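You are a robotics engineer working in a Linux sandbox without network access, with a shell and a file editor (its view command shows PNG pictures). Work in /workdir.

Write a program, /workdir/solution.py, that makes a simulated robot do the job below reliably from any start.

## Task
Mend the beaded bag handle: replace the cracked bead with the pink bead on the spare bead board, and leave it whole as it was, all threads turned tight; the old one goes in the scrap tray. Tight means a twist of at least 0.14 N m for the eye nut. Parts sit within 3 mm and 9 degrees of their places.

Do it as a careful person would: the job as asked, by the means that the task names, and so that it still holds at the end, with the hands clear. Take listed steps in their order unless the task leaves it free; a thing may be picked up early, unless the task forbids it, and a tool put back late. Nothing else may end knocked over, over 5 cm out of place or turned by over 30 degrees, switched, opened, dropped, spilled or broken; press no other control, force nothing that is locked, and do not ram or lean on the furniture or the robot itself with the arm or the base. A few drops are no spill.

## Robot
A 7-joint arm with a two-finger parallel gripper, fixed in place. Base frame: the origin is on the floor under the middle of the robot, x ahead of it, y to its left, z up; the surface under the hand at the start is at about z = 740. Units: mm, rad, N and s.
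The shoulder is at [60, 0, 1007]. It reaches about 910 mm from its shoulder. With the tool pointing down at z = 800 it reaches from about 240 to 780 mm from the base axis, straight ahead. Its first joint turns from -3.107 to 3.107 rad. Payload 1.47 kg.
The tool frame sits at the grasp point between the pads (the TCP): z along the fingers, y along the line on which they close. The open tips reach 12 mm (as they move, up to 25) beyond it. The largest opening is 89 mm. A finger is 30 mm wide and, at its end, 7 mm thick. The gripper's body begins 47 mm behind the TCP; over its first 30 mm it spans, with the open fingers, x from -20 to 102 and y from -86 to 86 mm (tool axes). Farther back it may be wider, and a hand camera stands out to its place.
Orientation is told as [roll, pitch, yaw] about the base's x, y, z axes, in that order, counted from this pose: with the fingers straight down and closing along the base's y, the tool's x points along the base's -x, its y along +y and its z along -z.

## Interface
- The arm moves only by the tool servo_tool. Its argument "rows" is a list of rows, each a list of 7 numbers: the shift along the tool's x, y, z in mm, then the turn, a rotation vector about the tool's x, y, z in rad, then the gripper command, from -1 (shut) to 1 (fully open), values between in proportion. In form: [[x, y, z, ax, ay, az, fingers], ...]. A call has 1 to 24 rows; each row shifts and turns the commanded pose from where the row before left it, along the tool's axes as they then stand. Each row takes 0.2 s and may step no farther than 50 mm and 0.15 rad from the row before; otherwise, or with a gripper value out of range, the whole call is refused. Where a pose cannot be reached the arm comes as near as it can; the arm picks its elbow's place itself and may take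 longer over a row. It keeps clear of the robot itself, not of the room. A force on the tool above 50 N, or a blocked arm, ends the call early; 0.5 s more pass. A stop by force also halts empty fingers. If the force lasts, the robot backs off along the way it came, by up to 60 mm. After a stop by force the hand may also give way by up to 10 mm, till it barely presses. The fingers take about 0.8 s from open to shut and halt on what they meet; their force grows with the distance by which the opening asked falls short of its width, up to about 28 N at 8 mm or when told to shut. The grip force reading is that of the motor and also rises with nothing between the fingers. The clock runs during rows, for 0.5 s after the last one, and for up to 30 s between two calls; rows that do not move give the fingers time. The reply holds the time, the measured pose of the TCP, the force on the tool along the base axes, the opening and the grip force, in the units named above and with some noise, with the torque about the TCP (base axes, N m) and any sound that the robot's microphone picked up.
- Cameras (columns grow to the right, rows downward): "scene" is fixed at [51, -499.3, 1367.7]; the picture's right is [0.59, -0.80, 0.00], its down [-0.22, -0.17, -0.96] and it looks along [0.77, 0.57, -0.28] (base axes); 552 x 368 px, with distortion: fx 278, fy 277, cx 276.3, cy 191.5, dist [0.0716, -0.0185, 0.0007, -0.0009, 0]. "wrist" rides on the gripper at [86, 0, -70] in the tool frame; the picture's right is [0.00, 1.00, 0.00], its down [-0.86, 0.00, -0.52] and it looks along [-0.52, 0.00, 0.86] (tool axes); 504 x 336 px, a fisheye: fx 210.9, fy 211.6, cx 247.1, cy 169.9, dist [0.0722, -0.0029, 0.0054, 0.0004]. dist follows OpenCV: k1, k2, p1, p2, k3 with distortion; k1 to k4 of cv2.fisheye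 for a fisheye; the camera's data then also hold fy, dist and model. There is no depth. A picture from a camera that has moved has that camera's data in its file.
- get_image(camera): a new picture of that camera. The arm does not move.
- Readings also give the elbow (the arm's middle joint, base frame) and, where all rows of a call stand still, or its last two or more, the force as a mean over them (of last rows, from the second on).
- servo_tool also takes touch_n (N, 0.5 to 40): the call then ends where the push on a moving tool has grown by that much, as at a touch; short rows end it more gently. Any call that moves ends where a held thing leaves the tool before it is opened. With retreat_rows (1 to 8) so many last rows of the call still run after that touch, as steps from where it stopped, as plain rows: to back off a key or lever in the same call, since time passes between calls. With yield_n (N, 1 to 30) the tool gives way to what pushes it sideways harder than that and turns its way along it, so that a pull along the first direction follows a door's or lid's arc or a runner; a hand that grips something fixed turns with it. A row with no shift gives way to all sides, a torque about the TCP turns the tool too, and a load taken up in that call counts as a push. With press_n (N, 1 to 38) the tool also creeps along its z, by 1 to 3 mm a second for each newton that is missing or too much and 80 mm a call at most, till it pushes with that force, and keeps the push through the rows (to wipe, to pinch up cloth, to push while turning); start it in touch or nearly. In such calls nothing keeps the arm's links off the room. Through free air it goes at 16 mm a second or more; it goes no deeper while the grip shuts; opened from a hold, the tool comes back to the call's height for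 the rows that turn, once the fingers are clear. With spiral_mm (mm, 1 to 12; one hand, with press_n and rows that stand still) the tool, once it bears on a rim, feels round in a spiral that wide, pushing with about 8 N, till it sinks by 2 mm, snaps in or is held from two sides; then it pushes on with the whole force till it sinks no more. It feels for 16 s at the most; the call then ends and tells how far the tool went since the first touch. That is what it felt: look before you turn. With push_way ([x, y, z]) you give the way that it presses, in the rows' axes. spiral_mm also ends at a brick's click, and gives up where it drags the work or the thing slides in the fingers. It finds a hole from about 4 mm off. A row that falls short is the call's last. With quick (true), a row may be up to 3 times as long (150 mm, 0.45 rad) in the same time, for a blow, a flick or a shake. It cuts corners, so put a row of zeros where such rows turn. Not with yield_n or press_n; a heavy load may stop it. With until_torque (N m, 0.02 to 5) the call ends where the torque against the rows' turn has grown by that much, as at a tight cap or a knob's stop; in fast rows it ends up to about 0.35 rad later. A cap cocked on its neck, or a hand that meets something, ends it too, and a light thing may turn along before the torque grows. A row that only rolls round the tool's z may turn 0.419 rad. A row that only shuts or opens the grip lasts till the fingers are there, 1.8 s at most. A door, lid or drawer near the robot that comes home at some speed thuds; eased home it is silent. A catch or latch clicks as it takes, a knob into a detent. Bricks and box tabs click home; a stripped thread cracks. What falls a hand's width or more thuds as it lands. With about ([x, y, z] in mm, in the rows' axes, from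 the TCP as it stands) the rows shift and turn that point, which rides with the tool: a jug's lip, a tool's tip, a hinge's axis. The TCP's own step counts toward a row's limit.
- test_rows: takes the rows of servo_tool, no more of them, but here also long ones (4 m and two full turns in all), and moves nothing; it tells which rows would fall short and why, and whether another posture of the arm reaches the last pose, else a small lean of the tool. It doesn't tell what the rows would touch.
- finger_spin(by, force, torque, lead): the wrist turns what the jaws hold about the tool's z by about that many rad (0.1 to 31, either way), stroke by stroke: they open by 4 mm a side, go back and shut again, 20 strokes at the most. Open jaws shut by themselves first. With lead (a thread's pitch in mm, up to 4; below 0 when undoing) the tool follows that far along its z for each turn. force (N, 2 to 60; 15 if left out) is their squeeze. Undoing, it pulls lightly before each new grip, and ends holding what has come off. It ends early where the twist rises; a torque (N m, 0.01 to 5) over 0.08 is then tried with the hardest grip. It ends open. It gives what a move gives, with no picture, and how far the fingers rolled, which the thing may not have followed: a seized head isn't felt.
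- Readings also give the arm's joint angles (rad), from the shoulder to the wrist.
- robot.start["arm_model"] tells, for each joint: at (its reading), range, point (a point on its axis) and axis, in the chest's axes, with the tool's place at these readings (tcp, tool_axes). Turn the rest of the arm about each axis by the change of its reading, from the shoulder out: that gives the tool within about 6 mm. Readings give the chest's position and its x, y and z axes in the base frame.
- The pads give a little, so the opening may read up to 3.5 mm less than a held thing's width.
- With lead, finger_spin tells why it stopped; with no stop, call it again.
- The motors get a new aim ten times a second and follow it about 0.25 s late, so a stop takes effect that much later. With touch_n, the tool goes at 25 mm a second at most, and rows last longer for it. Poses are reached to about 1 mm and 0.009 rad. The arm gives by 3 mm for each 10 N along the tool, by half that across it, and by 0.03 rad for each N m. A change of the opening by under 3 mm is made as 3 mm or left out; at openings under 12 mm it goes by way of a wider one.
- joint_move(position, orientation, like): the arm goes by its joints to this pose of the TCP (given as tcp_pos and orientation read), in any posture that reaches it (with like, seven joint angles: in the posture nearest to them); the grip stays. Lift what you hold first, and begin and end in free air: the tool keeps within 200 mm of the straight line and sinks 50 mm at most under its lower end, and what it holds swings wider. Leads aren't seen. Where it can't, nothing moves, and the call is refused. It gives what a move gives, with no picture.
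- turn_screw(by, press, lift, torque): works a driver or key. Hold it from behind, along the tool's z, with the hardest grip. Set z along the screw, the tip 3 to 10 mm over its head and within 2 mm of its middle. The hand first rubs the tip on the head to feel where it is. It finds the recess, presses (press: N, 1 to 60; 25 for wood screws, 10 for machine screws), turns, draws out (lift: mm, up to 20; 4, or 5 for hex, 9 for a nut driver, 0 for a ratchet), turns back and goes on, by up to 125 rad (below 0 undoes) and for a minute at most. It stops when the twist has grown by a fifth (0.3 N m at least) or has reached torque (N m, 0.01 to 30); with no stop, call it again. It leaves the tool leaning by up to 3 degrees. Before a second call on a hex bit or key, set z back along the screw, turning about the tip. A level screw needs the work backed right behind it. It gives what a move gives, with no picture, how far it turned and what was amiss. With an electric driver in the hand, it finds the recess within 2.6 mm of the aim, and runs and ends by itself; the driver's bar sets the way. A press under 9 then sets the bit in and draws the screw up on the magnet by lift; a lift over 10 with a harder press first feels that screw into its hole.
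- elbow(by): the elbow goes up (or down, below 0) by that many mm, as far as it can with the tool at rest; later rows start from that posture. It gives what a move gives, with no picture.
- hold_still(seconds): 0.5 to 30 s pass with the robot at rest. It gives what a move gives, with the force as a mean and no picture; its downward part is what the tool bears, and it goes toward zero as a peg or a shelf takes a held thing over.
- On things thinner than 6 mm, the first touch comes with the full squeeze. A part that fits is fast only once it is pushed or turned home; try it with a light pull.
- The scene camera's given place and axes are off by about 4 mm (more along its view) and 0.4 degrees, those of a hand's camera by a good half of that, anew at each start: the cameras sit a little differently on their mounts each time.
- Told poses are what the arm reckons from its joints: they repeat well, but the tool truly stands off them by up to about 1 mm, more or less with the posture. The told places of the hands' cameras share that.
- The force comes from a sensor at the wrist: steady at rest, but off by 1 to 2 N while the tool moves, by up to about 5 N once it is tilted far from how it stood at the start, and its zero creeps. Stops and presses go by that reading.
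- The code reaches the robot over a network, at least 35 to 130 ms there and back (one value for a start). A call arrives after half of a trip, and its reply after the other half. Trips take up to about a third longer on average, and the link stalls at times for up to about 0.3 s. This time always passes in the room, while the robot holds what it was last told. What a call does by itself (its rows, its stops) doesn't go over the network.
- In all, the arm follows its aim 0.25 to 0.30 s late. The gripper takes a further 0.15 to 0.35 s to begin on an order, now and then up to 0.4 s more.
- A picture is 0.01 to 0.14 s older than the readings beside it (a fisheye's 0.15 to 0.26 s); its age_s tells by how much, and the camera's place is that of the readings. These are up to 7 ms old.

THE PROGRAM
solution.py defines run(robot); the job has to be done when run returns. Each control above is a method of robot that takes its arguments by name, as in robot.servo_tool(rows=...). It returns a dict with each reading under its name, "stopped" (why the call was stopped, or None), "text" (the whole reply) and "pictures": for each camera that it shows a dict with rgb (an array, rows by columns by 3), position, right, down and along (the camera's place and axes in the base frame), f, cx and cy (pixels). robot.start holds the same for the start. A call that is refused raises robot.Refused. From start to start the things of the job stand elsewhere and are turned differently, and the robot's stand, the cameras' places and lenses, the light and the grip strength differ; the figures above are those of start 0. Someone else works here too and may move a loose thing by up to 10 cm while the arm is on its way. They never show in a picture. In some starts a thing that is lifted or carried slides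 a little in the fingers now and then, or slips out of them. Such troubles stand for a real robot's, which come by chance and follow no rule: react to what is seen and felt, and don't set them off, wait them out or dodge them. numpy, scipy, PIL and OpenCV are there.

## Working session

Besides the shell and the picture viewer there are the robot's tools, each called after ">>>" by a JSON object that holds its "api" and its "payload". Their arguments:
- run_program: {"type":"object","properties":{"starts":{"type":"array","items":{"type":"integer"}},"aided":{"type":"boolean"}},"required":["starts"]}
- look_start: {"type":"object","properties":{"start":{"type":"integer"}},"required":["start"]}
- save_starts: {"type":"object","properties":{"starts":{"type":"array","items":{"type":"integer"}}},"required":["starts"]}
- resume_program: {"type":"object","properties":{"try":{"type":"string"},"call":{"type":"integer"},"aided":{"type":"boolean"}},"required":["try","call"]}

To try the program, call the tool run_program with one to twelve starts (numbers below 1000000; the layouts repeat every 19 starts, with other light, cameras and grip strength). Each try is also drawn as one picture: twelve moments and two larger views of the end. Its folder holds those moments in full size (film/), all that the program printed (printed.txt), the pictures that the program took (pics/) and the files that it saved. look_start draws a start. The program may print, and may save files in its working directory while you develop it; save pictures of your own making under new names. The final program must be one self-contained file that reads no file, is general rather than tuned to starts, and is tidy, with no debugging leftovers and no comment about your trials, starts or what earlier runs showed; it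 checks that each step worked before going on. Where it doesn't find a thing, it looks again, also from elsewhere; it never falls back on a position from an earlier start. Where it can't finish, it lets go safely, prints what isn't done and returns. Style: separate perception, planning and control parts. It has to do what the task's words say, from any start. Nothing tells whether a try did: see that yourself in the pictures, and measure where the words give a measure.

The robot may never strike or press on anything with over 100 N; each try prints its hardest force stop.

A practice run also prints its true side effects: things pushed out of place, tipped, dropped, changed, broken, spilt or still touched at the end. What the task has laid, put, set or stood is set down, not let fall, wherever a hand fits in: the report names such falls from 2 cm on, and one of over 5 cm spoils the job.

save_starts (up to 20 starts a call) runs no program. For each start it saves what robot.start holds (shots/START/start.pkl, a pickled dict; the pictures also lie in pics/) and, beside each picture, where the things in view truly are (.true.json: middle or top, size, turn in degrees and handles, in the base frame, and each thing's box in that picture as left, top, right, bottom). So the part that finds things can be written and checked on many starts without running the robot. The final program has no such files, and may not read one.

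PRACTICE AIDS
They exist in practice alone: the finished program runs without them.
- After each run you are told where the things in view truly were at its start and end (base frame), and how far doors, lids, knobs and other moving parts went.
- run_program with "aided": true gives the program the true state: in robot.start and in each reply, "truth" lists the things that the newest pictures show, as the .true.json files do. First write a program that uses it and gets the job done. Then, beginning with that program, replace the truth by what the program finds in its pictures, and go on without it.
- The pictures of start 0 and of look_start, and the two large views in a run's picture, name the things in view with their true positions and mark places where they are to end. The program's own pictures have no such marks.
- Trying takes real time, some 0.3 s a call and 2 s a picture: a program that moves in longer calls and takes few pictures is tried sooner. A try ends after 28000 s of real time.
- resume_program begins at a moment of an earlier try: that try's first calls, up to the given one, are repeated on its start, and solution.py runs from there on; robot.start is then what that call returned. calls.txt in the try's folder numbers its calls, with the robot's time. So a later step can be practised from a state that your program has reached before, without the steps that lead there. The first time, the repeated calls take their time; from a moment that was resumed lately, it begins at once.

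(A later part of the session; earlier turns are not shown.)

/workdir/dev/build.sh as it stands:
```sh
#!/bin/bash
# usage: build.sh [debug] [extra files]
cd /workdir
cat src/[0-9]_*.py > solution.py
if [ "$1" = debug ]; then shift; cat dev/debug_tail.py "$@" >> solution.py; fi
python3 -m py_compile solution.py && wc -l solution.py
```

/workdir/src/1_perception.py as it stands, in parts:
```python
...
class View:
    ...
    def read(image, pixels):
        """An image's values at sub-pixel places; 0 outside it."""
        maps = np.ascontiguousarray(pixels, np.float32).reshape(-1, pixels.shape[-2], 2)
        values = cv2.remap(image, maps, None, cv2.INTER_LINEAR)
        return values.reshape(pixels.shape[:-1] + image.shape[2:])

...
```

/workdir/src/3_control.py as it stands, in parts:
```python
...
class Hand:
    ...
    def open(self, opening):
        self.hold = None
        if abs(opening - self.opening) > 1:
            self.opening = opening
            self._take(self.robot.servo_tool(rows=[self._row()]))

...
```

```bash
cd /workdir; sed -n 1,340p src/3_control.py
```

```text
# ======================================================================================
# Control
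# ======================================================================================

class Setback(Exception):
    """A step went wrong in a way that another attempt may mend."""


class GiveUp(Exception):
    """The job cannot be finished."""


class Hand:
    """Moves the tool and the fingers, takes pictures, and notices when a held part is lost."""

    def __init__(self, robot):
        self.robot = robot
        self.readings = robot.start
        self.camera = Camera.as_told(robot.start["pictures"]["wrist"], robot.start)
        self.opening = FULL_GAP
        self.hold = None
        self._aim_where_it_is()

    @property
    def gap(self):
        return self.readings["finger_gap"]

    @property
    def measured(self):
        return Pose.measured(self.readings)

    def _aim_where_it_is(self):
        self.pose = self.measured
        self._aim = self.pose.tcp, tool_axes(self.readings["orientation"])

    def _row(self, shift=np.zeros(3), turn=np.zeros(3)):
        return [*map(float, shift), *map(float, turn), float(np.clip(2 * self.opening / FULL_GAP - 1, -1, 1))]

    def _take(self, readings):
        self.readings = readings
        if self.hold is not None and self.gap < self.hold.gap - min(4.0, self.hold.gap / 2):
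            self._aim_where_it_is()
            name, self.hold = self.hold.part.name, None
            raise Setback(f"the {name} slipped out of the fingers")

    def _follow(self, poses, **stops):
        """Run through poses; tells whether the robot stopped on the way."""
        for first in range(0, len(poses), 24):
            (tcp, axes), rows = self._aim, []
            for self.pose in poses[first:first + 24]:
                turn = Rotation.from_matrix(axes.T @ self.pose.axes).as_rotvec()
                rows.append(self._row(axes.T @ (self.pose.tcp - tcp), turn))
                tcp, axes = self.pose.tcp, self.pose.axes
            self._take(self.robot.servo_tool(rows=rows, **stops))
            miss = self.measured.tcp - tcp
            twist = Rotation.from_matrix(axes.T @ tool_axes(self.readings["orientation"])).as_rotvec()
            if self.readings["stopped"]:
                self._aim_where_it_is()
                return True
            if np.linalg.norm(miss) > 5 or np.linalg.norm(twist) > 0.06:
                self._aim_where_it_is()
                raise Setback("the arm fell short of a pose")
            self._aim = tcp + 0.3 * miss, axes @ Rotation.from_rotvec(0.3 * twist).as_matrix()
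        return False

    def move(self, *waypoints, step=35.0, turn=0.12):
        poses = [self.pose]
        for waypoint in waypoints:
            poses += path(poses[-1], waypoint, step, turn)
        if self._follow(poses[1:]):
            raise Setback(f"the hand was stopped: {self.readings['stopped']}")

    def feel(self, target, force=3.0, step=1.5):
        """Go slowly to a pose; tells whether the hand touched something on the way."""
        return self._follow(path(self.pose, target, step, 0.1), touch_n=force)

    def twist(self, angle, rise, step, **stops):
        """Turn the upright tool about its axis; tells whether a stop ended the turn."""
        target = replace(self.pose.shifted(z=rise), heading=self.pose.heading + angle)
        return self._follow(path(self.pose, target, 5.0, step), **stops)

    def jump(self, pose, posture):
        """Go through free air by the joints, into a given posture."""
        self._take(self.robot.joint_move(position=[float(value) for value in pose.tcp], orientation=pose.orientation,
                                         like=[float(angle) for angle in posture]))
        self._aim_where_it_is()

    def open(self, opening):
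        self.hold = None
        if abs(opening - self.opening) > 1:
            self.opening = opening
            self._take(self.robot.servo_tool(rows=[self._row()]))

    def shut_on(self, width):
        """Shut the fingers; tells whether they met something of that width."""
        self.open(0.0)
        return width - 2.5 < self.gap < width + 1.5

    def rest(self):
        """Let the arm settle; gives the upward force on the tool."""
        self._take(self.robot.hold_still(seconds=0.5))
        return self.readings.get("mean force", self.readings["contact_force"])[2]

    def torque(self):
        """The torque about the vertical on the resting tool."""
        self.rest()
        return self.readings["wrist_torque"][2]

    def look(self):
        self.rest()
        return View(self.camera, self.robot.get_image(camera="wrist")["pictures"]["wrist"], self.readings)


class Scout:
    """Takes the hand where it has to look, and keeps the Bench up to date."""

    def __init__(self, hand, bench, planner):
        self.hand, self.bench, self.planner = hand, bench, planner

    def travel(self, target):
        self.hand.move(*route(self.hand.pose, target, self.bench.cruise_z))

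    def look_from(self, pose, opening):
        """Go to a pose with empty fingers, and take a picture there."""
        if np.linalg.norm(pose.tcp[:2] - self.hand.pose.tcp[:2]) > 15:
            self.hand.move(self.hand.pose.above(self.bench.cruise_z))
        self.hand.open(opening)
        self.travel(pose)
        return self.hand.look()

    def overview(self, xy):
        """A wide look down on a place, in which the handle counts as hidden."""
        view = self.look_from(self.planner.overview(xy), FULL_GAP)
        view.hide(self.bench.handle_points())
        return view

    def survey(self):
        """Find the jig and what stands around it."""
        hand, bench = self.hand, self.bench
        first = View(hand.camera, hand.robot.start["pictures"]["wrist"], hand.robot.start)
        rough = find_shape(first, JIG, bench.table_z, first.eye[:2], 650.0, least_score=0.3)
        places = [600.0 * direction(angle) for angle in (0.0, 0.7, -0.7, 1.4, -1.4)]
        for place in places if rough is None else [rough.xy] + places:
            pose = self.planner.overview(place)
            hand.jump(pose, self.planner.arm.posture(pose))
            view = hand.look()
            bench.jig = find_shape(view, JIG, bench.table_z, place, 300.0, least_score=0.4)
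            if bench.jig is not None:
                break
        else:
            raise GiveUp("the jig was not found")
        hand.camera = Camera(hand.camera.place + find_mount_error([first, view]), hand.camera.axes, view.tint)
        bench.rod = bench.jig.xy
        for place in self._places_around(bench.rod):
            view = self.overview(place)
            self._note_furniture(view, place)
            if not len(bench.bare_table):
                bench.bare_table = find_bare_table(view, bench.table_z, bench.rod, 280.0)
            if bench.spare.xy is None:
                self._note_spare(view, place)
            if bench.scrap_tray is not None and bench.spare.xy is not None:
                return
        raise GiveUp("the scrap tray or the spare bead was not found")

    @staticmethod
    def _places_around(xy):
        """Places to look at: this one first, then others further and further off."""
        radius = np.linalg.norm(xy)
        return [xy] + [(radius + outward) * direction(bearing(xy) + aside / radius)
                       for outward, aside in ((-200, 0), (0, -220), (0, 220), (170, 0),
                                              (-200, -330), (-200, 330), (100, -450), (100, 450))]

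    def _note_furniture(self, view, near):
        bench = self.bench
        bench.bead_tray = find_shape(view, BEAD_TRAY, bench.table_z, near, 330.0, 0.7) or bench.bead_tray
        bench.scrap_tray = find_shape(view, SCRAP_TRAY, bench.table_z, near, 400.0, 0.6) or bench.scrap_tray
        bench.board = find_board(view, bench.table_z, near, 400.0) or bench.board
        self._note_paper(view)

    def _note_paper(self, view):
        bench = self.bench
        bench.paper = np.vstack([bench.paper, find_paper(view, bench.table_z, bench.rod, 450.0, bench.bead_tray)])

    def _note_spare(self, view, near):
        for xy in self._unclaimed(view, self.bench.spare, near, 400.0)[:1]:
            self.bench.spare.xy, self.bench.spare.floor = xy, self.bench.floor_at(xy)

    def _unclaimed(self, view, part, near, reach):
        """Places that look like the part, leaving out other parts of its colour and the leaflet's pictures."""
        bench = self.bench
        others = [other.xy for other in bench.loose_parts(without=part) if other.kind.colour == part.kind.colour]
        known = np.vstack([bench.paper[:, :2], np.reshape(others, (-1, 2))])
        return [xy for xy in find_candidates(view, part.kind, bench.floor_at(near), near, reach)
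                if np.linalg.norm(known - xy, axis=1).min(initial=99.0) > 15]

    def measure_handle(self, heading):
        """Look down on the handle for the rod's place and the way the nut's eye runs."""
        bench, nut = self.bench, self.bench.nut
        for _ in range(4):
            view = self.look_from(Pose.placing(LOW_CORNER, at(bench.rod, bench.top_z + 15), heading, LEAN), FULL_GAP)
            seen, match = fit_part([view], replace(nut, xy=bench.rod, floor=bench.seat_z(nut)), 8.0)
            shift, bench.rod = np.linalg.norm(seen.xy - bench.rod), seen.xy
            if shift < 2 and match > 1.2:
                nut.angle = find_eye_angle(view, seen.xy, seen.floor)
                self._note_paper(view)
                return
        raise GiveUp("the eye nut was not found on top of the handle")

    def find_cracked_bead(self):
        pink = [part for part in self.bench.on_rod if part.kind is PINK]
        marks = np.zeros(len(pink))
        for azimuth in (0.0, -0.9, 0.9, -1.5, 1.5):
            for index, part in enumerate(pink):
                pose = self.planner.side_look(part, azimuth)
                if pose is not None:
                    view = self.look_from(pose, FULL_GAP)
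                    marks[index] = max(marks[index], crack_strength(view, self.bench.rod, self.bench.seat_z(part)))
            if marks.min() > 0 and marks.max() > max(0.06, 1.8 * marks.min()):
                return pink[int(np.argmax(marks))]
        raise GiveUp("no crack was seen on any bead")

    def locate(self, part):
        """Find a loose part and how it rests, searching the table if it is not where it was left."""
        if part.xy is not None and self._inspect(part, part.xy):
            return
        last_known = self.hand.pose.tcp[:2] if part.xy is None else part.xy
        part.xy = None
        for place in self._places_around(last_known):
            view = self.overview(place)
            self._note_furniture(view, place)
            if any(self._inspect(part, xy) for xy in self._unclaimed(view, part, place, 300.0)[:3]):
                return
        raise GiveUp(f"the {part.name} was not found")

    def _inspect(self, part, xy):
        """Look closely at a place; if the part is there, note how it rests."""
        opening = 2 * part.kind.radius + 2.5 * GRIP_ROOM
        for _ in range(3):
            trial = replace(part, xy=xy, floor=self.bench.floor_at(xy))
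            pose = self.planner.close_look(part, trial, opening)
            if pose is None:
                return False
            view = self.look_from(pose, opening)
            for trial.xy in self._unclaimed(view, part, xy, 35.0)[:1] + [xy]:
                seen = recognise(view, replace(trial, floor=self.bench.floor_at(trial.xy)))
                if seen is not None:
                    break
            else:
                return False
            if np.linalg.norm(seen.xy - xy) < 6:
                part.xy, part.floor, part.lying, part.angle = seen.xy, seen.floor, seen.lying, seen.angle
                return True
            xy = seen.xy
        return False

    def find_scrap_tray(self):
        """Look again for the scrap tray, with whatever is in the hand."""
        for place in self._places_around(self.bench.scrap_tray.xy):
            self.travel(self.planner.overview(place, height=340.0))
            seen = find_shape(self.hand.look(), SCRAP_TRAY, self.bench.table_z, place, 250.0, 0.6)
            if seen is not None:
                self.bench.scrap_tray = seen
                return
        raise GiveUp("the scrap tray was not found")


class Mender:
    """The steps of the job."""
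    ATTEMPTS = 7
    TIGHT = 0.21              # N m: half as much again as is asked
    WIND_UP = 0.5             # how far the nut turns from snug to tight
    SLOW, FAST = 0.2, 0.36    # rad per row, in turning the nut
    HEAVY = 1.3               # N: more than the nut weighs, less than the whole handle

    def __init__(self, robot):
        self.hand, self.bench = Hand(robot), Bench()
        self.planner = Planner(robot.start, self.bench)
        self.scout = Scout(self.hand, self.bench, self.planner)
        self.heading = None           # of the hand, for all leaning work on the rod
        self.eye_angle = None         # as the nut was found
        self.nut_turns = 0.0          # how far the nut is undone
        self.rod_sightings = []
        self.to_do = ["the whole job"]

    # ---- the job ----

    def mend(self):
        bench = self.bench
        cracked = self._with_retries(self._size_up)
        cracked.name = "cracked bead"
        above = bench.on_rod[bench.on_rod.index(cracked) + 1:]
        steps = ([(f"take off the {part.name}", part, self._park) for part in reversed(above)]
                 + [("put the cracked bead in the scrap tray", cracked, self._scrap)]
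                 + [(f"thread on the {part.name}", part, self._thread) for part in [bench.spare] + above[:-1]]
                 + [("screw on and tighten the eye nut", bench.nut, self._screw_on)])
        self.to_do = [words for words, _, _ in steps]
        for words, part, deliver in steps:
            self._with_retries(self._carry, part, deliver)
            self.to_do.remove(words)
            print("done:", words)
        self.to_do = ["make sure that the cracked bead is still in the scrap tray"]
        if not self._with_retries(self._in_scrap_tray, cracked):
            self._with_retries(self._carry, cracked, self._scrap)
        self.to_do = []

    def stand_clear(self):
        """Set down what is in the hand, and draw the hand up and back."""
        if self.hand.hold is not None:
            self._recover()
        if self.bench.rod is not None:
            self.scout.look_from(self.planner.overview(0.7 * self.bench.rod), FULL_GAP)

    def _with_retries(self, step, *arguments):
        for _ in range(self.ATTEMPTS):
            try:
                return step(*arguments)
            except Setback as setback:
                print("setback:", setback)
                self._recover()
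        raise GiveUp("too many setbacks in one step")

    def _recover(self):
        """Get back to empty, open fingers above the work."""
        hand, bench = self.hand, self.bench
        for _ in range(3):
            try:
                if hand.hold is not None and hand.hold.part not in bench.on_rod:
                    self._park()
                hand.open(max(hand.opening, 2 * CREAM.radius + GRIP_ROOM) if hand.opening < 1 else hand.opening)
                hand.move(hand.pose.above(bench.cruise_z))
                return
            except Setback as setback:
                print("setback:", setback)
        raise GiveUp("the hand could not be freed")

    def _size_up(self):
        """Learn where everything is; gives the bead that has to go."""
        self.scout.survey()
        self.heading = self.planner.rod_heading()
```

```bash
cd /workdir; sed -n 341,670p src/3_control.py; cat dev/debug_tail.py; cat dev/stats.py
```

```text
        if self.heading is None:
            raise GiveUp("the handle is out of reach")
        self.scout.measure_handle(self.heading)
        self.eye_angle = self.bench.nut.angle
        error = self._feel_handle_top() - self.bench.top_z
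        self.bench.table_z += error
        self.bench.spare.floor += error
        return self.scout.find_cracked_bead()

    def _feel_handle_top(self):
        """Touch the top of the nut's eye with shut fingers; gives its height."""
        hand, bench = self.hand, self.bench
        tips = np.array([0.0, 0.0, tip_reach(0.0)])
        start = Pose.placing(tips, at(bench.rod, bench.top_z + 12), along_axis(bench.nut.angle, bench.rod, 0.0), 0.0)
        self.scout.travel(start)
        hand.open(0.0)
        touched = hand.feel(start.shifted(z=-20.0))
        height = hand.measured.point(tips)[2]
        hand.move(start)
        if not touched or abs(height - bench.top_z) > 8:
            raise Setback("the top of the handle was not felt where it should be")
        return height

    def _carry(self, part, deliver):
        """Take a part from wherever it is, and hand it to the next step."""
        try:
            if not (part in self.bench.on_rod and self._take_from_rod(part)):
                self._take_from_table(part, ready=deliver != self._park)
            deliver()
        except Setback:
            over_rod = np.linalg.norm(self.hand.pose.tcp[:2] - self.bench.rod) < 25
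            if self.hand.hold is None and part.xy is None and over_rod and part not in self.bench.on_rod:
                self.bench.on_rod.append(part)         # it may have dropped onto the rod; a grip will tell
            raise

    # ---- taking ----

    def _shut(self, part, grip, foot, axis):
        """Close the fingers on a part; tells whether they hold it."""
        hand = self.hand
        if not hand.shut_on(grip.width):
            hand.open(grip.opening)
            return False
        pose = hand.measured
        between_pads = np.array([1.0, 0.0, 1.0])
        hand.hold = Hold(part, grip, pose.axes.T @ (foot - pose.tcp) * between_pads,
                         pose.axes.T @ axis * between_pads, hand.gap)
        part.xy = None
        return True

    def _lower_to(self, pose):
        """Bring the open fingers down around a part."""
        for force in (4.0, 6.0):
            if not self.hand.feel(pose, force, step=5.0):
                return
        raise Setback("the fingers met something on their way down")

    def _take_from_rod(self, part):
        """Grip the top part of the handle; False if it is not there."""
        hand, bench = self.hand, self.bench
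        if self._unscrew() if part is bench.nut else self._pinch_on_rod(part):
            return True
        hand.move(hand.pose.above(bench.cruise_z))
        bench.on_rod.remove(part)
        return False

    def _pinch_on_rod(self, part):
        bench = self.bench
        over_tip = pinch(part.kind, at(bench.rod, bench.rod_tip_z + 16), self.heading, LEAN)
        xy, match = fit_rod_tip(self.scout.look_from(over_tip.pose, over_tip.opening), bench.rod, bench.rod_tip_z)
        if match > 0.7:
            self.rod_sightings.append(xy)
            bench.rod = np.median(self.rod_sightings, axis=0)
        foot = at(bench.rod, bench.seat_z(part))
        grip = pinch(part.kind, foot, self.heading, LEAN)
        self._lower_to(grip.pose)
        return self._shut(part, grip, foot, UP)

    def _take_from_table(self, part, ready):
        """Pick up a loose part; if it has to be ready for the rod, set it down and take it anew until it is."""
        for _ in range(4):
            if self._pick(part).ready or not ready:
                return
            self._park()
        raise Setback(f"no good grip on the {part.name}")

    def _pick(self, part):
        hand = self.hand
        self.scout.locate(part)
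        grip = self.planner.pick(part)
        if grip is None:
            raise GiveUp(f"the hand cannot get at the {part.name}")
        self.scout.travel(grip.pose.shifted(z=HOVER))
        hand.open(grip.opening)
        self._lower_to(grip.pose)
        seen, match = fit_part([hand.look()], part, 5.0)
        shift = seen.xy - part.xy
        if match < 0.8 or np.linalg.norm(shift) > 4:
            raise Setback(f"the {part.name} is not between the fingers")
        if grip.pose.tilt == LEAN:
            part.xy = seen.xy
            if np.linalg.norm(shift) > 1:
                hand.move(grip.pose.shifted(shift))
        foot, axis = part_frame(part)
        if part.lying and part.kind is not NUT and axis[:2] @ direction(grip.pose.heading) < 0:
            foot, axis = foot + part.kind.height * axis, -axis
        if not self._shut(part, grip, foot, axis):
            raise Setback(f"the fingers missed the {part.name}")
        hand.move(hand.pose.shifted(z=HOVER), step=10.0)
        return grip

    # ---- setting down ----

    def _lift_off_rod(self):
        hand, bench = self.hand, self.bench
        part = hand.hold.part
        if part in bench.on_rod:
            hand.move(hand.pose.shifted(z=bench.rod_tip_z + 12 - hand.pose.point(hand.hold.foot)[2]), step=8.0)
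            bench.on_rod.remove(part)

    def _set_down(self, pose, resting):
        """Lower the held part until it is felt to stand, and let go."""
        hand = self.hand
        part, opening = hand.hold.part, hand.hold.grip.opening
        self.scout.travel(pose.shifted(z=HOVER))
        hand.feel(pose.shifted(z=8.0), 5.0, step=5.0)
        for force in (2.5, 5.0):
            touched = hand.feel(pose.shifted(z=-5.0), force)
            height = hand.measured.tcp[2] - pose.tcp[2]
            if touched and height < 3:
                break
        if not touched or height > 16:
            raise Setback(f"the {part.name} did not come down on the floor of its place")
        hand.open(opening)
        part.xy, part.floor, part.lying, part.angle = resting.xy, resting.floor, resting.lying, resting.angle
        hand.move(hand.pose.shifted(z=HOVER), step=12.0)

    def _park(self):
        self._lift_off_rod()
        plan = self.planner.parking(self.hand.hold)
        if plan is None:
            raise GiveUp(f"there is no free place for the {self.hand.hold.part.name}")
        self._set_down(*plan)

    def _scrap(self):
        part = self.hand.hold.part
        self._lift_off_rod()
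        self.scout.find_scrap_tray()
        plan = self.planner.scrapping(self.hand.hold)
        if plan is None:
            raise GiveUp("the hand cannot get into the scrap tray")
        self._set_down(*plan)
        if not self._in_scrap_tray(part):
            raise Setback(f"the {part.name} is not in the scrap tray")

    def _in_scrap_tray(self, part):
        self.scout.locate(part)
        self.scout.find_scrap_tray()
        return self.bench.scrap_tray.depth(part.xy) > TRAY_WALL

    # ---- onto the rod ----

    def _over_rod(self, z, heading, tilt, aside=(0.0, 0.0)):
        """The pose that has the held part's foot on the rod's line at a height."""
        return Pose.placing(self.hand.hold.foot, at(self.bench.rod + aside, z), heading, tilt)

    def _foot_z(self):
        return self.hand.measured.point(self.hand.hold.foot)[2]

    def _check_hold(self, tolerance):
        """See where the held part sits in the fingers now."""
        hold = self.hand.hold
        view = self.hand.look()
        shift, match = fit_body([view], [view.mask(hold.part.kind.colour)], hold.part.kind,
                                view.tcp + view.tool @ hold.foot, view.tool @ hold.axis, 6.0)
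        if match < 0.8 or np.linalg.norm(shift) > tolerance:
            raise Setback(f"the {hold.part.name} has slid in the fingers")
        return view.tool.T @ at(shift, 0.0)

    def _slip_over_tip(self, heading, tilt, depth, enough):
        """Lower the held part over the rod's tip, trying places around it while it stands on the tip."""
        hand, bench = self.hand, self.bench
        for aside in np.vstack([np.zeros((1, 2)), circle(1.7, 6), circle(3.2, 8)]):
            hand.move(self._over_rod(bench.rod_tip_z + 5, heading, tilt, aside))
            hand.feel(self._over_rod(bench.rod_tip_z - depth, heading, tilt, aside), 2.5)
            if self._foot_z() < bench.rod_tip_z - enough:
                bench.on_rod.append(hand.hold.part)
                return
            hand.move(hand.pose.shifted(z=5.0))
        raise Setback(f"the {hand.hold.part.name} does not go onto the rod")

    def _thread(self):
        hand, bench = self.hand, self.bench
        hold = hand.hold
        seat = bench.seat_z(hold.part)
        if hold.part in bench.on_rod:
            hand.move(hand.pose.shifted(z=8.0), step=4.0)
        else:
            self.scout.travel(self._over_rod(bench.rod_tip_z + 14, self.heading, LEAN))
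            hold.foot += self._check_hold(3.0)
            self._slip_over_tip(self.heading, LEAN, depth=12.0, enough=6.0)
        for force in (3.0, 6.0, 9.0):
            if self._foot_z() > seat + 9:
                hand.feel(self._over_rod(seat + 7, self.heading, LEAN), force + 2, step=5.0)
            touched = hand.feel(self._over_rod(seat - 4, self.heading, LEAN), force)
            if self._foot_z() < seat + 2:
                break
        if not touched or self._foot_z() > seat + 10:
            self._lift_off_rod()
            raise Setback(f"the {hold.part.name} did not come to rest on its seat")
        hand.open(hold.grip.opening)
        hand.move(hand.pose.above(bench.cruise_z), step=20.0)

    # ---- the nut ----

    def _open_around_eye(self, heading):
        """Bring the open fingers around the eye of the nut on the rod; gives the grip to take."""
        hand, bench = self.hand, self.bench
        grip = eye_grip(self._nut_foot(), heading)
        if hand.pose.tilt < 0.05 and np.linalg.norm(hand.pose.tcp - grip.pose.tcp) < 6:
            hand.open(grip.opening)
            hand.move(grip.pose, turn=self.FAST)
        else:
            self.scout.travel(grip.pose.above(bench.cruise_z))
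            hand.open(grip.opening)
            self._lower_to(grip.pose)
        return grip

    def _nut_foot(self):
        return at(self.bench.rod, self.bench.seat_z(self.bench.nut) + self.nut_turns * THREAD_PITCH)

    def _turn_nut(self, angle, step, **stops):
        """Turn the held nut along its thread (above 0 undoes it); tells whether a stop ended the turn."""
        hand, before = self.hand, self.hand.pose.swing
        try:
            return hand.twist(angle, angle / (2 * math.pi) * THREAD_PITCH, step, **stops)
        finally:
            self.nut_turns += (hand.pose.swing - before) / (2 * math.pi)
            self.bench.nut.angle = hand.pose.heading

    def _comes_free(self, empty_force):
        """Pull lightly on the nut: it comes alone, or the loose handle hangs on and is put back."""
        hand, start = self.hand, self.hand.pose
        for rise in (4.0, 8.0):
            hand.move(start.shifted(z=rise), step=1.0)
            if empty_force - hand.rest() > self.HEAVY:
                hand.move(start, step=1.0)
                return False
        return True

    def _threaded_turns(self):
        return (self.bench.rod_tip_z - THREAD_LEAD_IN - self.bench.seat_z(self.bench.nut)) / THREAD_PITCH

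    def _unscrew(self):
        """Undo the nut in half turns and end holding it; False if it is not on the rod."""
        hand, bench = self.hand, self.bench
        full = self._threaded_turns()
        for _ in range(round(2 * full) + 8):
            grip = self._open_around_eye(along_axis(bench.nut.angle, bench.rod, -0.3))
            may_come_off = self.nut_turns > full - 1.2
            empty_force = hand.rest() if may_come_off else None
            if not self._shut(bench.nut, grip, self._nut_foot(), UP):
                return False
            self._turn_nut(math.pi / 2 - hand.pose.swing, self.SLOW if may_come_off or self.nut_turns < 0.2 else self.FAST)
            self.nut_turns = min(self.nut_turns, full)
            if may_come_off and self._comes_free(empty_force):
                return True
        raise GiveUp("the eye nut does not come off")

    def _screw_on(self):
        hand, bench = self.hand, self.bench
        heading = along_axis(self.eye_angle + self.WIND_UP, bench.rod, 1.0)
        if bench.nut in bench.on_rod:
            self._lift_off_rod()
        self.scout.travel(self._over_rod(bench.rod_tip_z + 12, heading, 0.0))
        self._check_hold(3.0)
        empty_force = hand.rest() + 0.5
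        self._slip_over_tip(heading, 0.0, depth=THREAD_LEAD_IN + 3, enough=THREAD_LEAD_IN / 2)
        self.nut_turns = self._threaded_turns()
        self._turn_nut(-math.pi / 2 - hand.pose.swing, self.SLOW)
        if self._comes_free(empty_force):
            self._lift_off_rod()
            raise Setback("the nut's thread did not bite")
        for _ in range(round(2 * self._threaded_turns()) + 6):
            grip = self._open_around_eye(along_axis(bench.nut.angle, bench.rod, math.pi / 2))
            nearly_home = self.nut_turns < 0.9
            empty_torque = hand.torque() if nearly_home else hand.readings["wrist_torque"][2]
            if not self._shut(bench.nut, grip, self._nut_foot(), UP):
                raise Setback("the fingers missed the nut's eye")
            snug = self._turn_nut(-math.pi / 2 - hand.pose.swing, self.SLOW if nearly_home else self.FAST, until_torque=0.08)
            if snug and self._tighten(empty_torque):
                break
        else:
            raise Setback("the nut does not get tight")
        hand.open(EYE_OPENING)
        hand.move(hand.pose.above(bench.cruise_z), step=10.0)
        self.nut_turns = 0.0
        if abs(self._feel_handle_top() - bench.top_z) > 1.5:
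            raise Setback("the handle is not as long as it was")

    def _tighten(self, empty_torque):
        """Turn the snug nut on in small steps; tells whether it got tight within this stroke."""
        hand = self.hand
        while hand.pose.swing > -2.6:
            torque = hand.torque() - empty_torque
            if torque >= self.TIGHT:
                print(f"the eye nut is tight at {torque:.2f} N m")
                return True
            self._turn_nut(-float(np.clip(2 * (self.TIGHT - torque), 0.05, 0.15)), 0.04)
        return False


def run(robot):
    mender = Mender(robot)
    try:
        mender.mend()
    except (GiveUp, Setback, robot.Refused) as trouble:
        print("giving up:", trouble)
    try:
        mender.stand_clear()
    except (GiveUp, Setback, robot.Refused) as trouble:
        print("could not stand clear:", trouble)
    print("not done: " + "; ".join(mender.to_do) if mender.to_do else "the handle is mended")


# ---- development only ----
import pickle as _pickle, sys as _sys
np.set_printoptions(precision=1, suppress=True, linewidth=200)
_log = open("log.txt", "w")
def _say(*a): print(*a, file=_log, flush=True)
_n = [0]; _calls = [0]
_look = Hand.look
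def _look2(self):
    self.rest()
    r = self.robot.get_image(camera="wrist"); pic = r["pictures"]["wrist"]
    who = "/".join(_sys._getframe(i).f_code.co_name for i in (3, 2, 1))
    d = {k: v for k, v in self.readings.items() if k not in ("pictures", "truth", "text")}
    d.update(pic=pic, truth=r.get("truth", []), tag=who, camera=(self.camera.place, self.camera.axes, self.camera.tint),
             hold=None if self.hold is None else (self.hold.part.name, self.hold.foot.copy(), self.hold.axis.copy()))
    _pickle.dump(d, open(f"snap_{_n[0]:03d}.pkl", "wb"))
    _say(f"LOOK {_n[0]} {who} t={d['time']} tcp={d['tcp_pos']} q={np.array(d['joint angles'])}")
    if self.hold is not None:
        foot = self.measured.point(self.hold.foot); mid = foot + self.measured.axes @ self.hold.axis * (NUT_HEIGHT if self.hold.part.kind is NUT else self.hold.part.kind.height) / 2
        for t in d["truth"]:
            if "centre" in t and "rod" not in t["name"] and np.linalg.norm(np.array(t["centre"]) - mid) < 15:
                _say("   held truth", t["name"], np.array(t["centre"]) - mid, {k: t[k] for k in ("tilt", "yaw") if k in t})
    _n[0] += 1; _look2.truth = d["truth"]
    return View(self.camera, pic, self.readings)
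Hand.look = _look2
def _trace(owner, name, show=lambda a, r: r):
    f = globals()[name] if owner is None else getattr(owner, name)
    def g(*a, **k):
        try: r = f(*a, **k)
        except Exception as e:
            _say(" ", name, "raised", repr(e)); raise
        s = show(a, r)
        if s is not None: _say(" ", name, s)
        return r
    if owner is None: globals()[name] = g
    else: setattr(owner, name, g)
def _near(xy):
    T = [t for t in getattr(_look2, "truth", []) if "centre" in t]
    if not T: return ""
    t = min(T, key=lambda t: np.linalg.norm(np.array(t["centre"][:2]) - xy))
    return f"| truth {t['name']} err {xy - np.array(t['centre'][:2])} z {t['centre'][2]} yaw {t.get('yaw')} tilt {t.get('tilt')}"
def _part(p): return "None" if p is None else f"{p.name} {p.xy} floor {p.floor:.0f} lying {p.lying} {math.degrees(p.angle):.0f} {_near(p.xy)}"
_trace(None, "recognise", lambda a, r: _part(r))
_trace(None, "fit_rod_tip", lambda a, r: f"{r[0]} {r[1]:.2f} {_near(r[0])}")
_trace(None, "crack_strength", lambda a, r: f"{r:.3f}")
_trace(None, "find_mount_error")
_trace(None, "find_eye_angle", lambda a, r: f"{math.degrees(r):.0f}")
_trace(None, "fit_body", lambda a, r: f"{a[2].name} {r[0]} {r[1]:.2f}" if _sys._getframe(2).f_code.co_name == "_check_hold" or _sys._getframe(3).f_code.co_name in ("_pick", "measure_handle") else None)
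_trace(Hand, "feel", lambda a, r: f"{r} off {a[0].measured.tcp - a[1].tcp} F {a[0].readings['contact_force']}" if r else None)
_trace(Hand, "shut_on", lambda a, r: None if r and a[1] == 6 else f"{r} {a[0].gap} of {a[1]}")
_trace(Hand, "torque", lambda a, r: f"{r} heading {math.degrees(a[0].pose.heading):.0f}")
_trace(Hand, "_take", lambda a, r: f"STOP {a[1]['stopped']} {a[1].get('heard', '')}" if (a[1]["stopped"] and "as much as was asked" not in a[1]["stopped"]) or a[1].get("heard") else None)
_trace(Hand, "move", lambda a, r: None)
_trace(Hand, "rest", lambda a, r: f"{r}" if _sys._getframe(2).f_code.co_name in ("_comes_free", "_screw_on") else None)
_trace(Mender, "_comes_free", lambda a, r: f"{r} empty {a[1]} turns {a[0].nut_turns:.2f}")
_trace(Mender, "_feel_handle_top", lambda a, r: f"{r:.2f}")
_trace(Mender, "_slip_over_tip", lambda a, r: f"in at {a[0]._foot_z():.1f}")
_trace(Mender, "_carry", lambda a, r: f"=== {a[1].name} {a[2].__name__} t={a[0].hand.readings['time']}")
_trace(Planner, "pick", lambda a, r: "None" if r is None else f"swing {r.pose.swing:.2f} tilt {r.pose.tilt:.2f} ready {r.ready}")
_trace(Planner, "_set_down", lambda a, r: "None" if r is None else f"{r[1].xy} floor {r[1].floor:.0f} swing {r[0].swing:.2f} tilt {r[0].tilt:.2f} lying {r[1].lying}")
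import sys,re,collections,numpy as np
for run in sys.argv[1:]:
    t=open(run+'/log.txt').read(); o=[run.split('/')[-1]]
    o.append('crack '+' '.join(re.findall(r'crack_strength ([\d.]+)',t)))
    o.append('top '+' '.join(re.findall(r'_feel_handle_top ([\d.]+)',t)))
    o.append('eye '+re.findall(r'find_eye_angle (\S+)',t)[0])
    M=collections.defaultdict(list)
    for n,m in re.findall(r'fit_body (\w+) \w+ \[.*\] ([-\d.]+)',t): M[n].append(float(m))
    o.append('min '+' '.join(f'{n[:2]}{min(v):.1f}' for n,v in M.items()))
    H=[(np.array(a.split(),float),int(b)) for a,b in re.findall(r"_check_hold.*\n\s+held truth [\w ]+ \[(.*)\] \{'tilt': (\d+)",t)]
    if H: o.append('held xy %.1f z %.1f tilt %d'%(max(np.linalg.norm(h[:2]) for h,_ in H),max(abs(h[2]) for h,_ in H),max(b for _,b in H)))
    o.append('pull '+' '.join(re.findall(r'rest ([-\d.]+)',t)))
    o.append('tq '+' '.join(re.findall(r'torque ([-\d.]+) heading',t)[-4:]))
    o.append('blocked %d'%len(re.findall(r'feel True off \[[^\]]*\] F \[.*\]\n  feel',t)))
    print(' | '.join(o))
```

View /workdir/start0/pics/000_wrist.png

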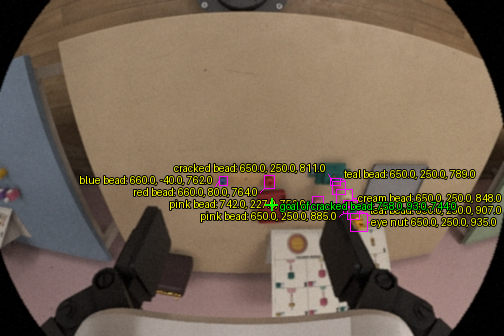

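```bash
cd /workdir; ls shots | tr '\n' ' '; echo; ls shots/0 shots/0/pics 2>/dev/null; python3 - <<'E'
import json,glob
f=sorted(glob.glob('/workdir/shots/0/**/*scene.true.json',recursive=True))[0]
d=json.load(open(f))
for t in (d if isinstance(d,list) else d.get('things',d)):
    print({k:v for k,v in t.items() if k!='box'})
E
cat runs/015_start99/printed.txt; ls runs/015_start99 | head -20
```

```text
0 1 10 11 12 13 14 15 16 17 18 2 3 4 5 6 7 8 9 
shots/0:
pics
start.pkl

shots/0/pics:
000_scene.json
000_scene.png
000_scene.true.json
000_wrist.json
000_wrist.png
000_wrist.true.json
{'name': 'teal bead', 'centre': [650.0, 250.0, 789.0], 'size': [22.0, 21.0, 20.0], 'yaw': -90.0, 'tilt': 0, 'foot_top_z': [779.0, 799.0]}
{'name': 'pink bead', 'centre': [742.0, 227.0, 752.0], 'size': [27.0, 26.0, 24.0], 'yaw': 34.0, 'tilt': 0, 'foot_top_z': [740.0, 764.0]}
{'name': 'cream bead', 'centre': [650.0, 250.0, 848.0], 'size': [32.0, 30.0, 32.0], 'yaw': -90.0, 'tilt': 0, 'foot_top_z': [832.0, 864.0]}
{'name': 'pink bead', 'centre': [650.0, 250.0, 885.0], 'size': [27.0, 26.0, 24.0], 'yaw': -90.0, 'tilt': 0, 'foot_top_z': [873.0, 897.0]}
{'name': 'teal bead', 'centre': [650.0, 250.0, 907.0], 'size': [22.0, 21.0, 20.0], 'yaw': -90.0, 'tilt': 0, 'foot_top_z': [897.0, 917.0]}
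{'name': 'eye nut', 'centre': [650.0, 250.0, 935.0], 'size': [22.0, 22.0, 36.0], 'yaw': -90.0, 'tilt': 0, 'foot_top_z': [917.0, 953.0]}
{'name': 'cracked bead', 'centre': [650.0, 250.0, 811.0], 'size': [27.0, 26.0, 24.0], 'yaw': -90.0, 'tilt': 0, 'foot_top_z': [799.0, 823.0]}
{'name': 'scrap tray', 'top': [758.0, 93.0, 744.0], 'size': [98.0, 68.0], 'yaw': -176.0}
{'name': 'red bead', 'centre': [660.0, 80.0, 764.0], 'size': [27.0, 26.0, 24.0], 'yaw': -90.0, 'tilt': 0, 'foot_top_z': [752.0, 776.0]}
{'name': 'blue bead', 'centre': [660.0, -40.0, 762.0], 'size': [22.0, 21.0, 20.0], 'yaw': -90.0, 'tilt': 0, 'foot_top_z': [752.0, 772.0]}
done: take off the eye nut
done: take off the teal bead
done: take off the pink bead
setback: the spacer bead slipped out of the fingers
done: take off the spacer bead
done: take off the cream bead
done: take off the spacer bead
done: put the cracked bead in the scrap tray
done: thread on the spare bead
setback: the spacer bead slipped out of the fingers
done: thread on the spacer bead
done: thread on the cream bead
done: thread on the spacer bead
done: thread on the pink bead
done: thread on the teal bead
the eye nut is tight at 0.23 N m
done: screw on and tighten the eye nut
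the handle is mended
calls.txt
film
film.png
log.txt
pics
printed.txt
snap_000.pkl
snap_001.pkl
snap_002.pkl
snap_003.pkl
snap_004.pkl
snap_005.pkl
snap_006.pkl
snap_007.pkl
snap_008.pkl
snap_009.pkl
snap_010.pkl
snap_011.pkl
snap_012.pkl
snap_013.pkl
```

```bash
cd /workdir; python3 - <<'E'
import json,glob,numpy as np
for s in range(19):
    T={}
    for c in ('scene','wrist'):
        d=json.load(open(f'shots/{s}/pics/000_{c}.true.json'))
        for t in (d if isinstance(d,list) else d.get('things',d)):
            T[(t['name'],tuple(t.get('centre',t.get('top'))))]=t
    L=list(T.values())
    nut=[t for t in L if t['name']=='eye nut'][0]
    sp=[t for t in L if t['name']=='pink bead' and np.hypot(t['centre'][0]-nut['centre'][0],t['centre'][1]-nut['centre'][1])>10]
    cr=[t for t in L if t['name']=='cracked bead']
    ob=[(t['name'][:4],t['centre'][:2]) for t in L if t['name'] in('red bead','blue bead')]
    print(s,'nut',nut['centre'],'cr z',[c['centre'][2] for c in cr],'spare',[(t['centre'],t['tilt']) for t in sp],ob)
E
```

```text
0 nut [650.0, 250.0, 935.0] cr z [811.0] spare [([742.0, 227.0, 752.0], 0)] [('red ', [660.0, 80.0]), ('blue', [660.0, -40.0])]
1 nut [600.0, 200.0, 935.0] cr z [811.0] spare [([559.0, 129.0, 752.0], 0)] [('blue', [610.0, -90.0]), ('red ', [610.0, 30.0])]
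2 nut [650.0, 200.0, 935.0] cr z [811.0] spare [([616.0, 144.0, 752.0], 0)] []
3 nut [600.0, 250.0, 935.0] cr z [811.0] spare [([676.0, 36.0, 752.0], 0)] []
4 nut [600.0, 250.0, 935.0] cr z [811.0] spare [([547.0, 252.0, 752.0], 0)] []
5 nut [550.0, 150.0, 935.0] cr z [811.0] spare [([516.0, 204.0, 752.0], 0)] [('red ', [560.0, -20.0]), ('blue', [560.0, -140.0])]
6 nut [650.0, 200.0, 935.0] cr z [811.0] spare [([756.0, 108.0, 752.0], 0)] [('blue', [660.0, -90.0]), ('red ', [660.0, 30.0])]
7 nut [650.0, 250.0, 935.0] cr z [811.0] spare [([670.0, 151.0, 752.0], 0)] []
8 nut [550.0, 250.0, 935.0] cr z [811.0] spare [([651.0, 184.0, 752.0], 0)] []
9 nut [550.0, 300.0, 935.0] cr z [811.0] spare [([485.0, 344.0, 752.0], 0)] [('red ', [560.0, 130.0]), ('blue', [560.0, 10.0])]
10 nut [700.0, 150.0, 935.0] cr z [811.0] spare [([774.0, 99.0, 752.0], 0)] []
11 nut [600.0, 250.0, 935.0] cr z [811.0] spare [([515.0, 241.0, 752.0], 0)] [('red ', [610.0, 80.0])]
12 nut [550.0, 100.0, 935.0] cr z [811.0] spare [([491.0, -10.0, 752.0], 0)] [('blue', [560.0, -190.0]), ('red ', [560.0, -70.0])]
13 nut [600.0, 300.0, 935.0] cr z [811.0] spare [([612.0, 195.0, 752.0], 0)] []
14 nut [566.0, -424.0, 935.0] cr z [811.0] spare [([403.0, -504.0, 752.0], 0)] [('red ', [452.0, -552.0])]
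15 nut [600.0, 150.0, 935.0] cr z [811.0] spare [([518.0, 31.0, 752.0], 0)] []
16 nut [600.0, 200.0, 935.0] cr z [811.0] spare [([590.0, 104.0, 753.0], 90)] []
17 nut [550.0, 150.0, 935.0] cr z [811.0] spare [([474.0, 88.0, 752.0], 0)] [('red ', [560.0, -20.0]), ('blue', [560.0, -140.0])]
18 nut [550.0, 250.0, 935.0] cr z [811.0] spare [([651.0, 183.0, 752.0], 0)] [('blue', [560.0, -40.0])]
```

```bash
cd /workdir; python3 - <<'E'
p='src/3_control.py'; s=open(p).read()
s=s.replace('''            print("done:", words)\n''','')
open(p,'w').write(s)
E
dev/build.sh debug
```

```text
1714 solution.py
```

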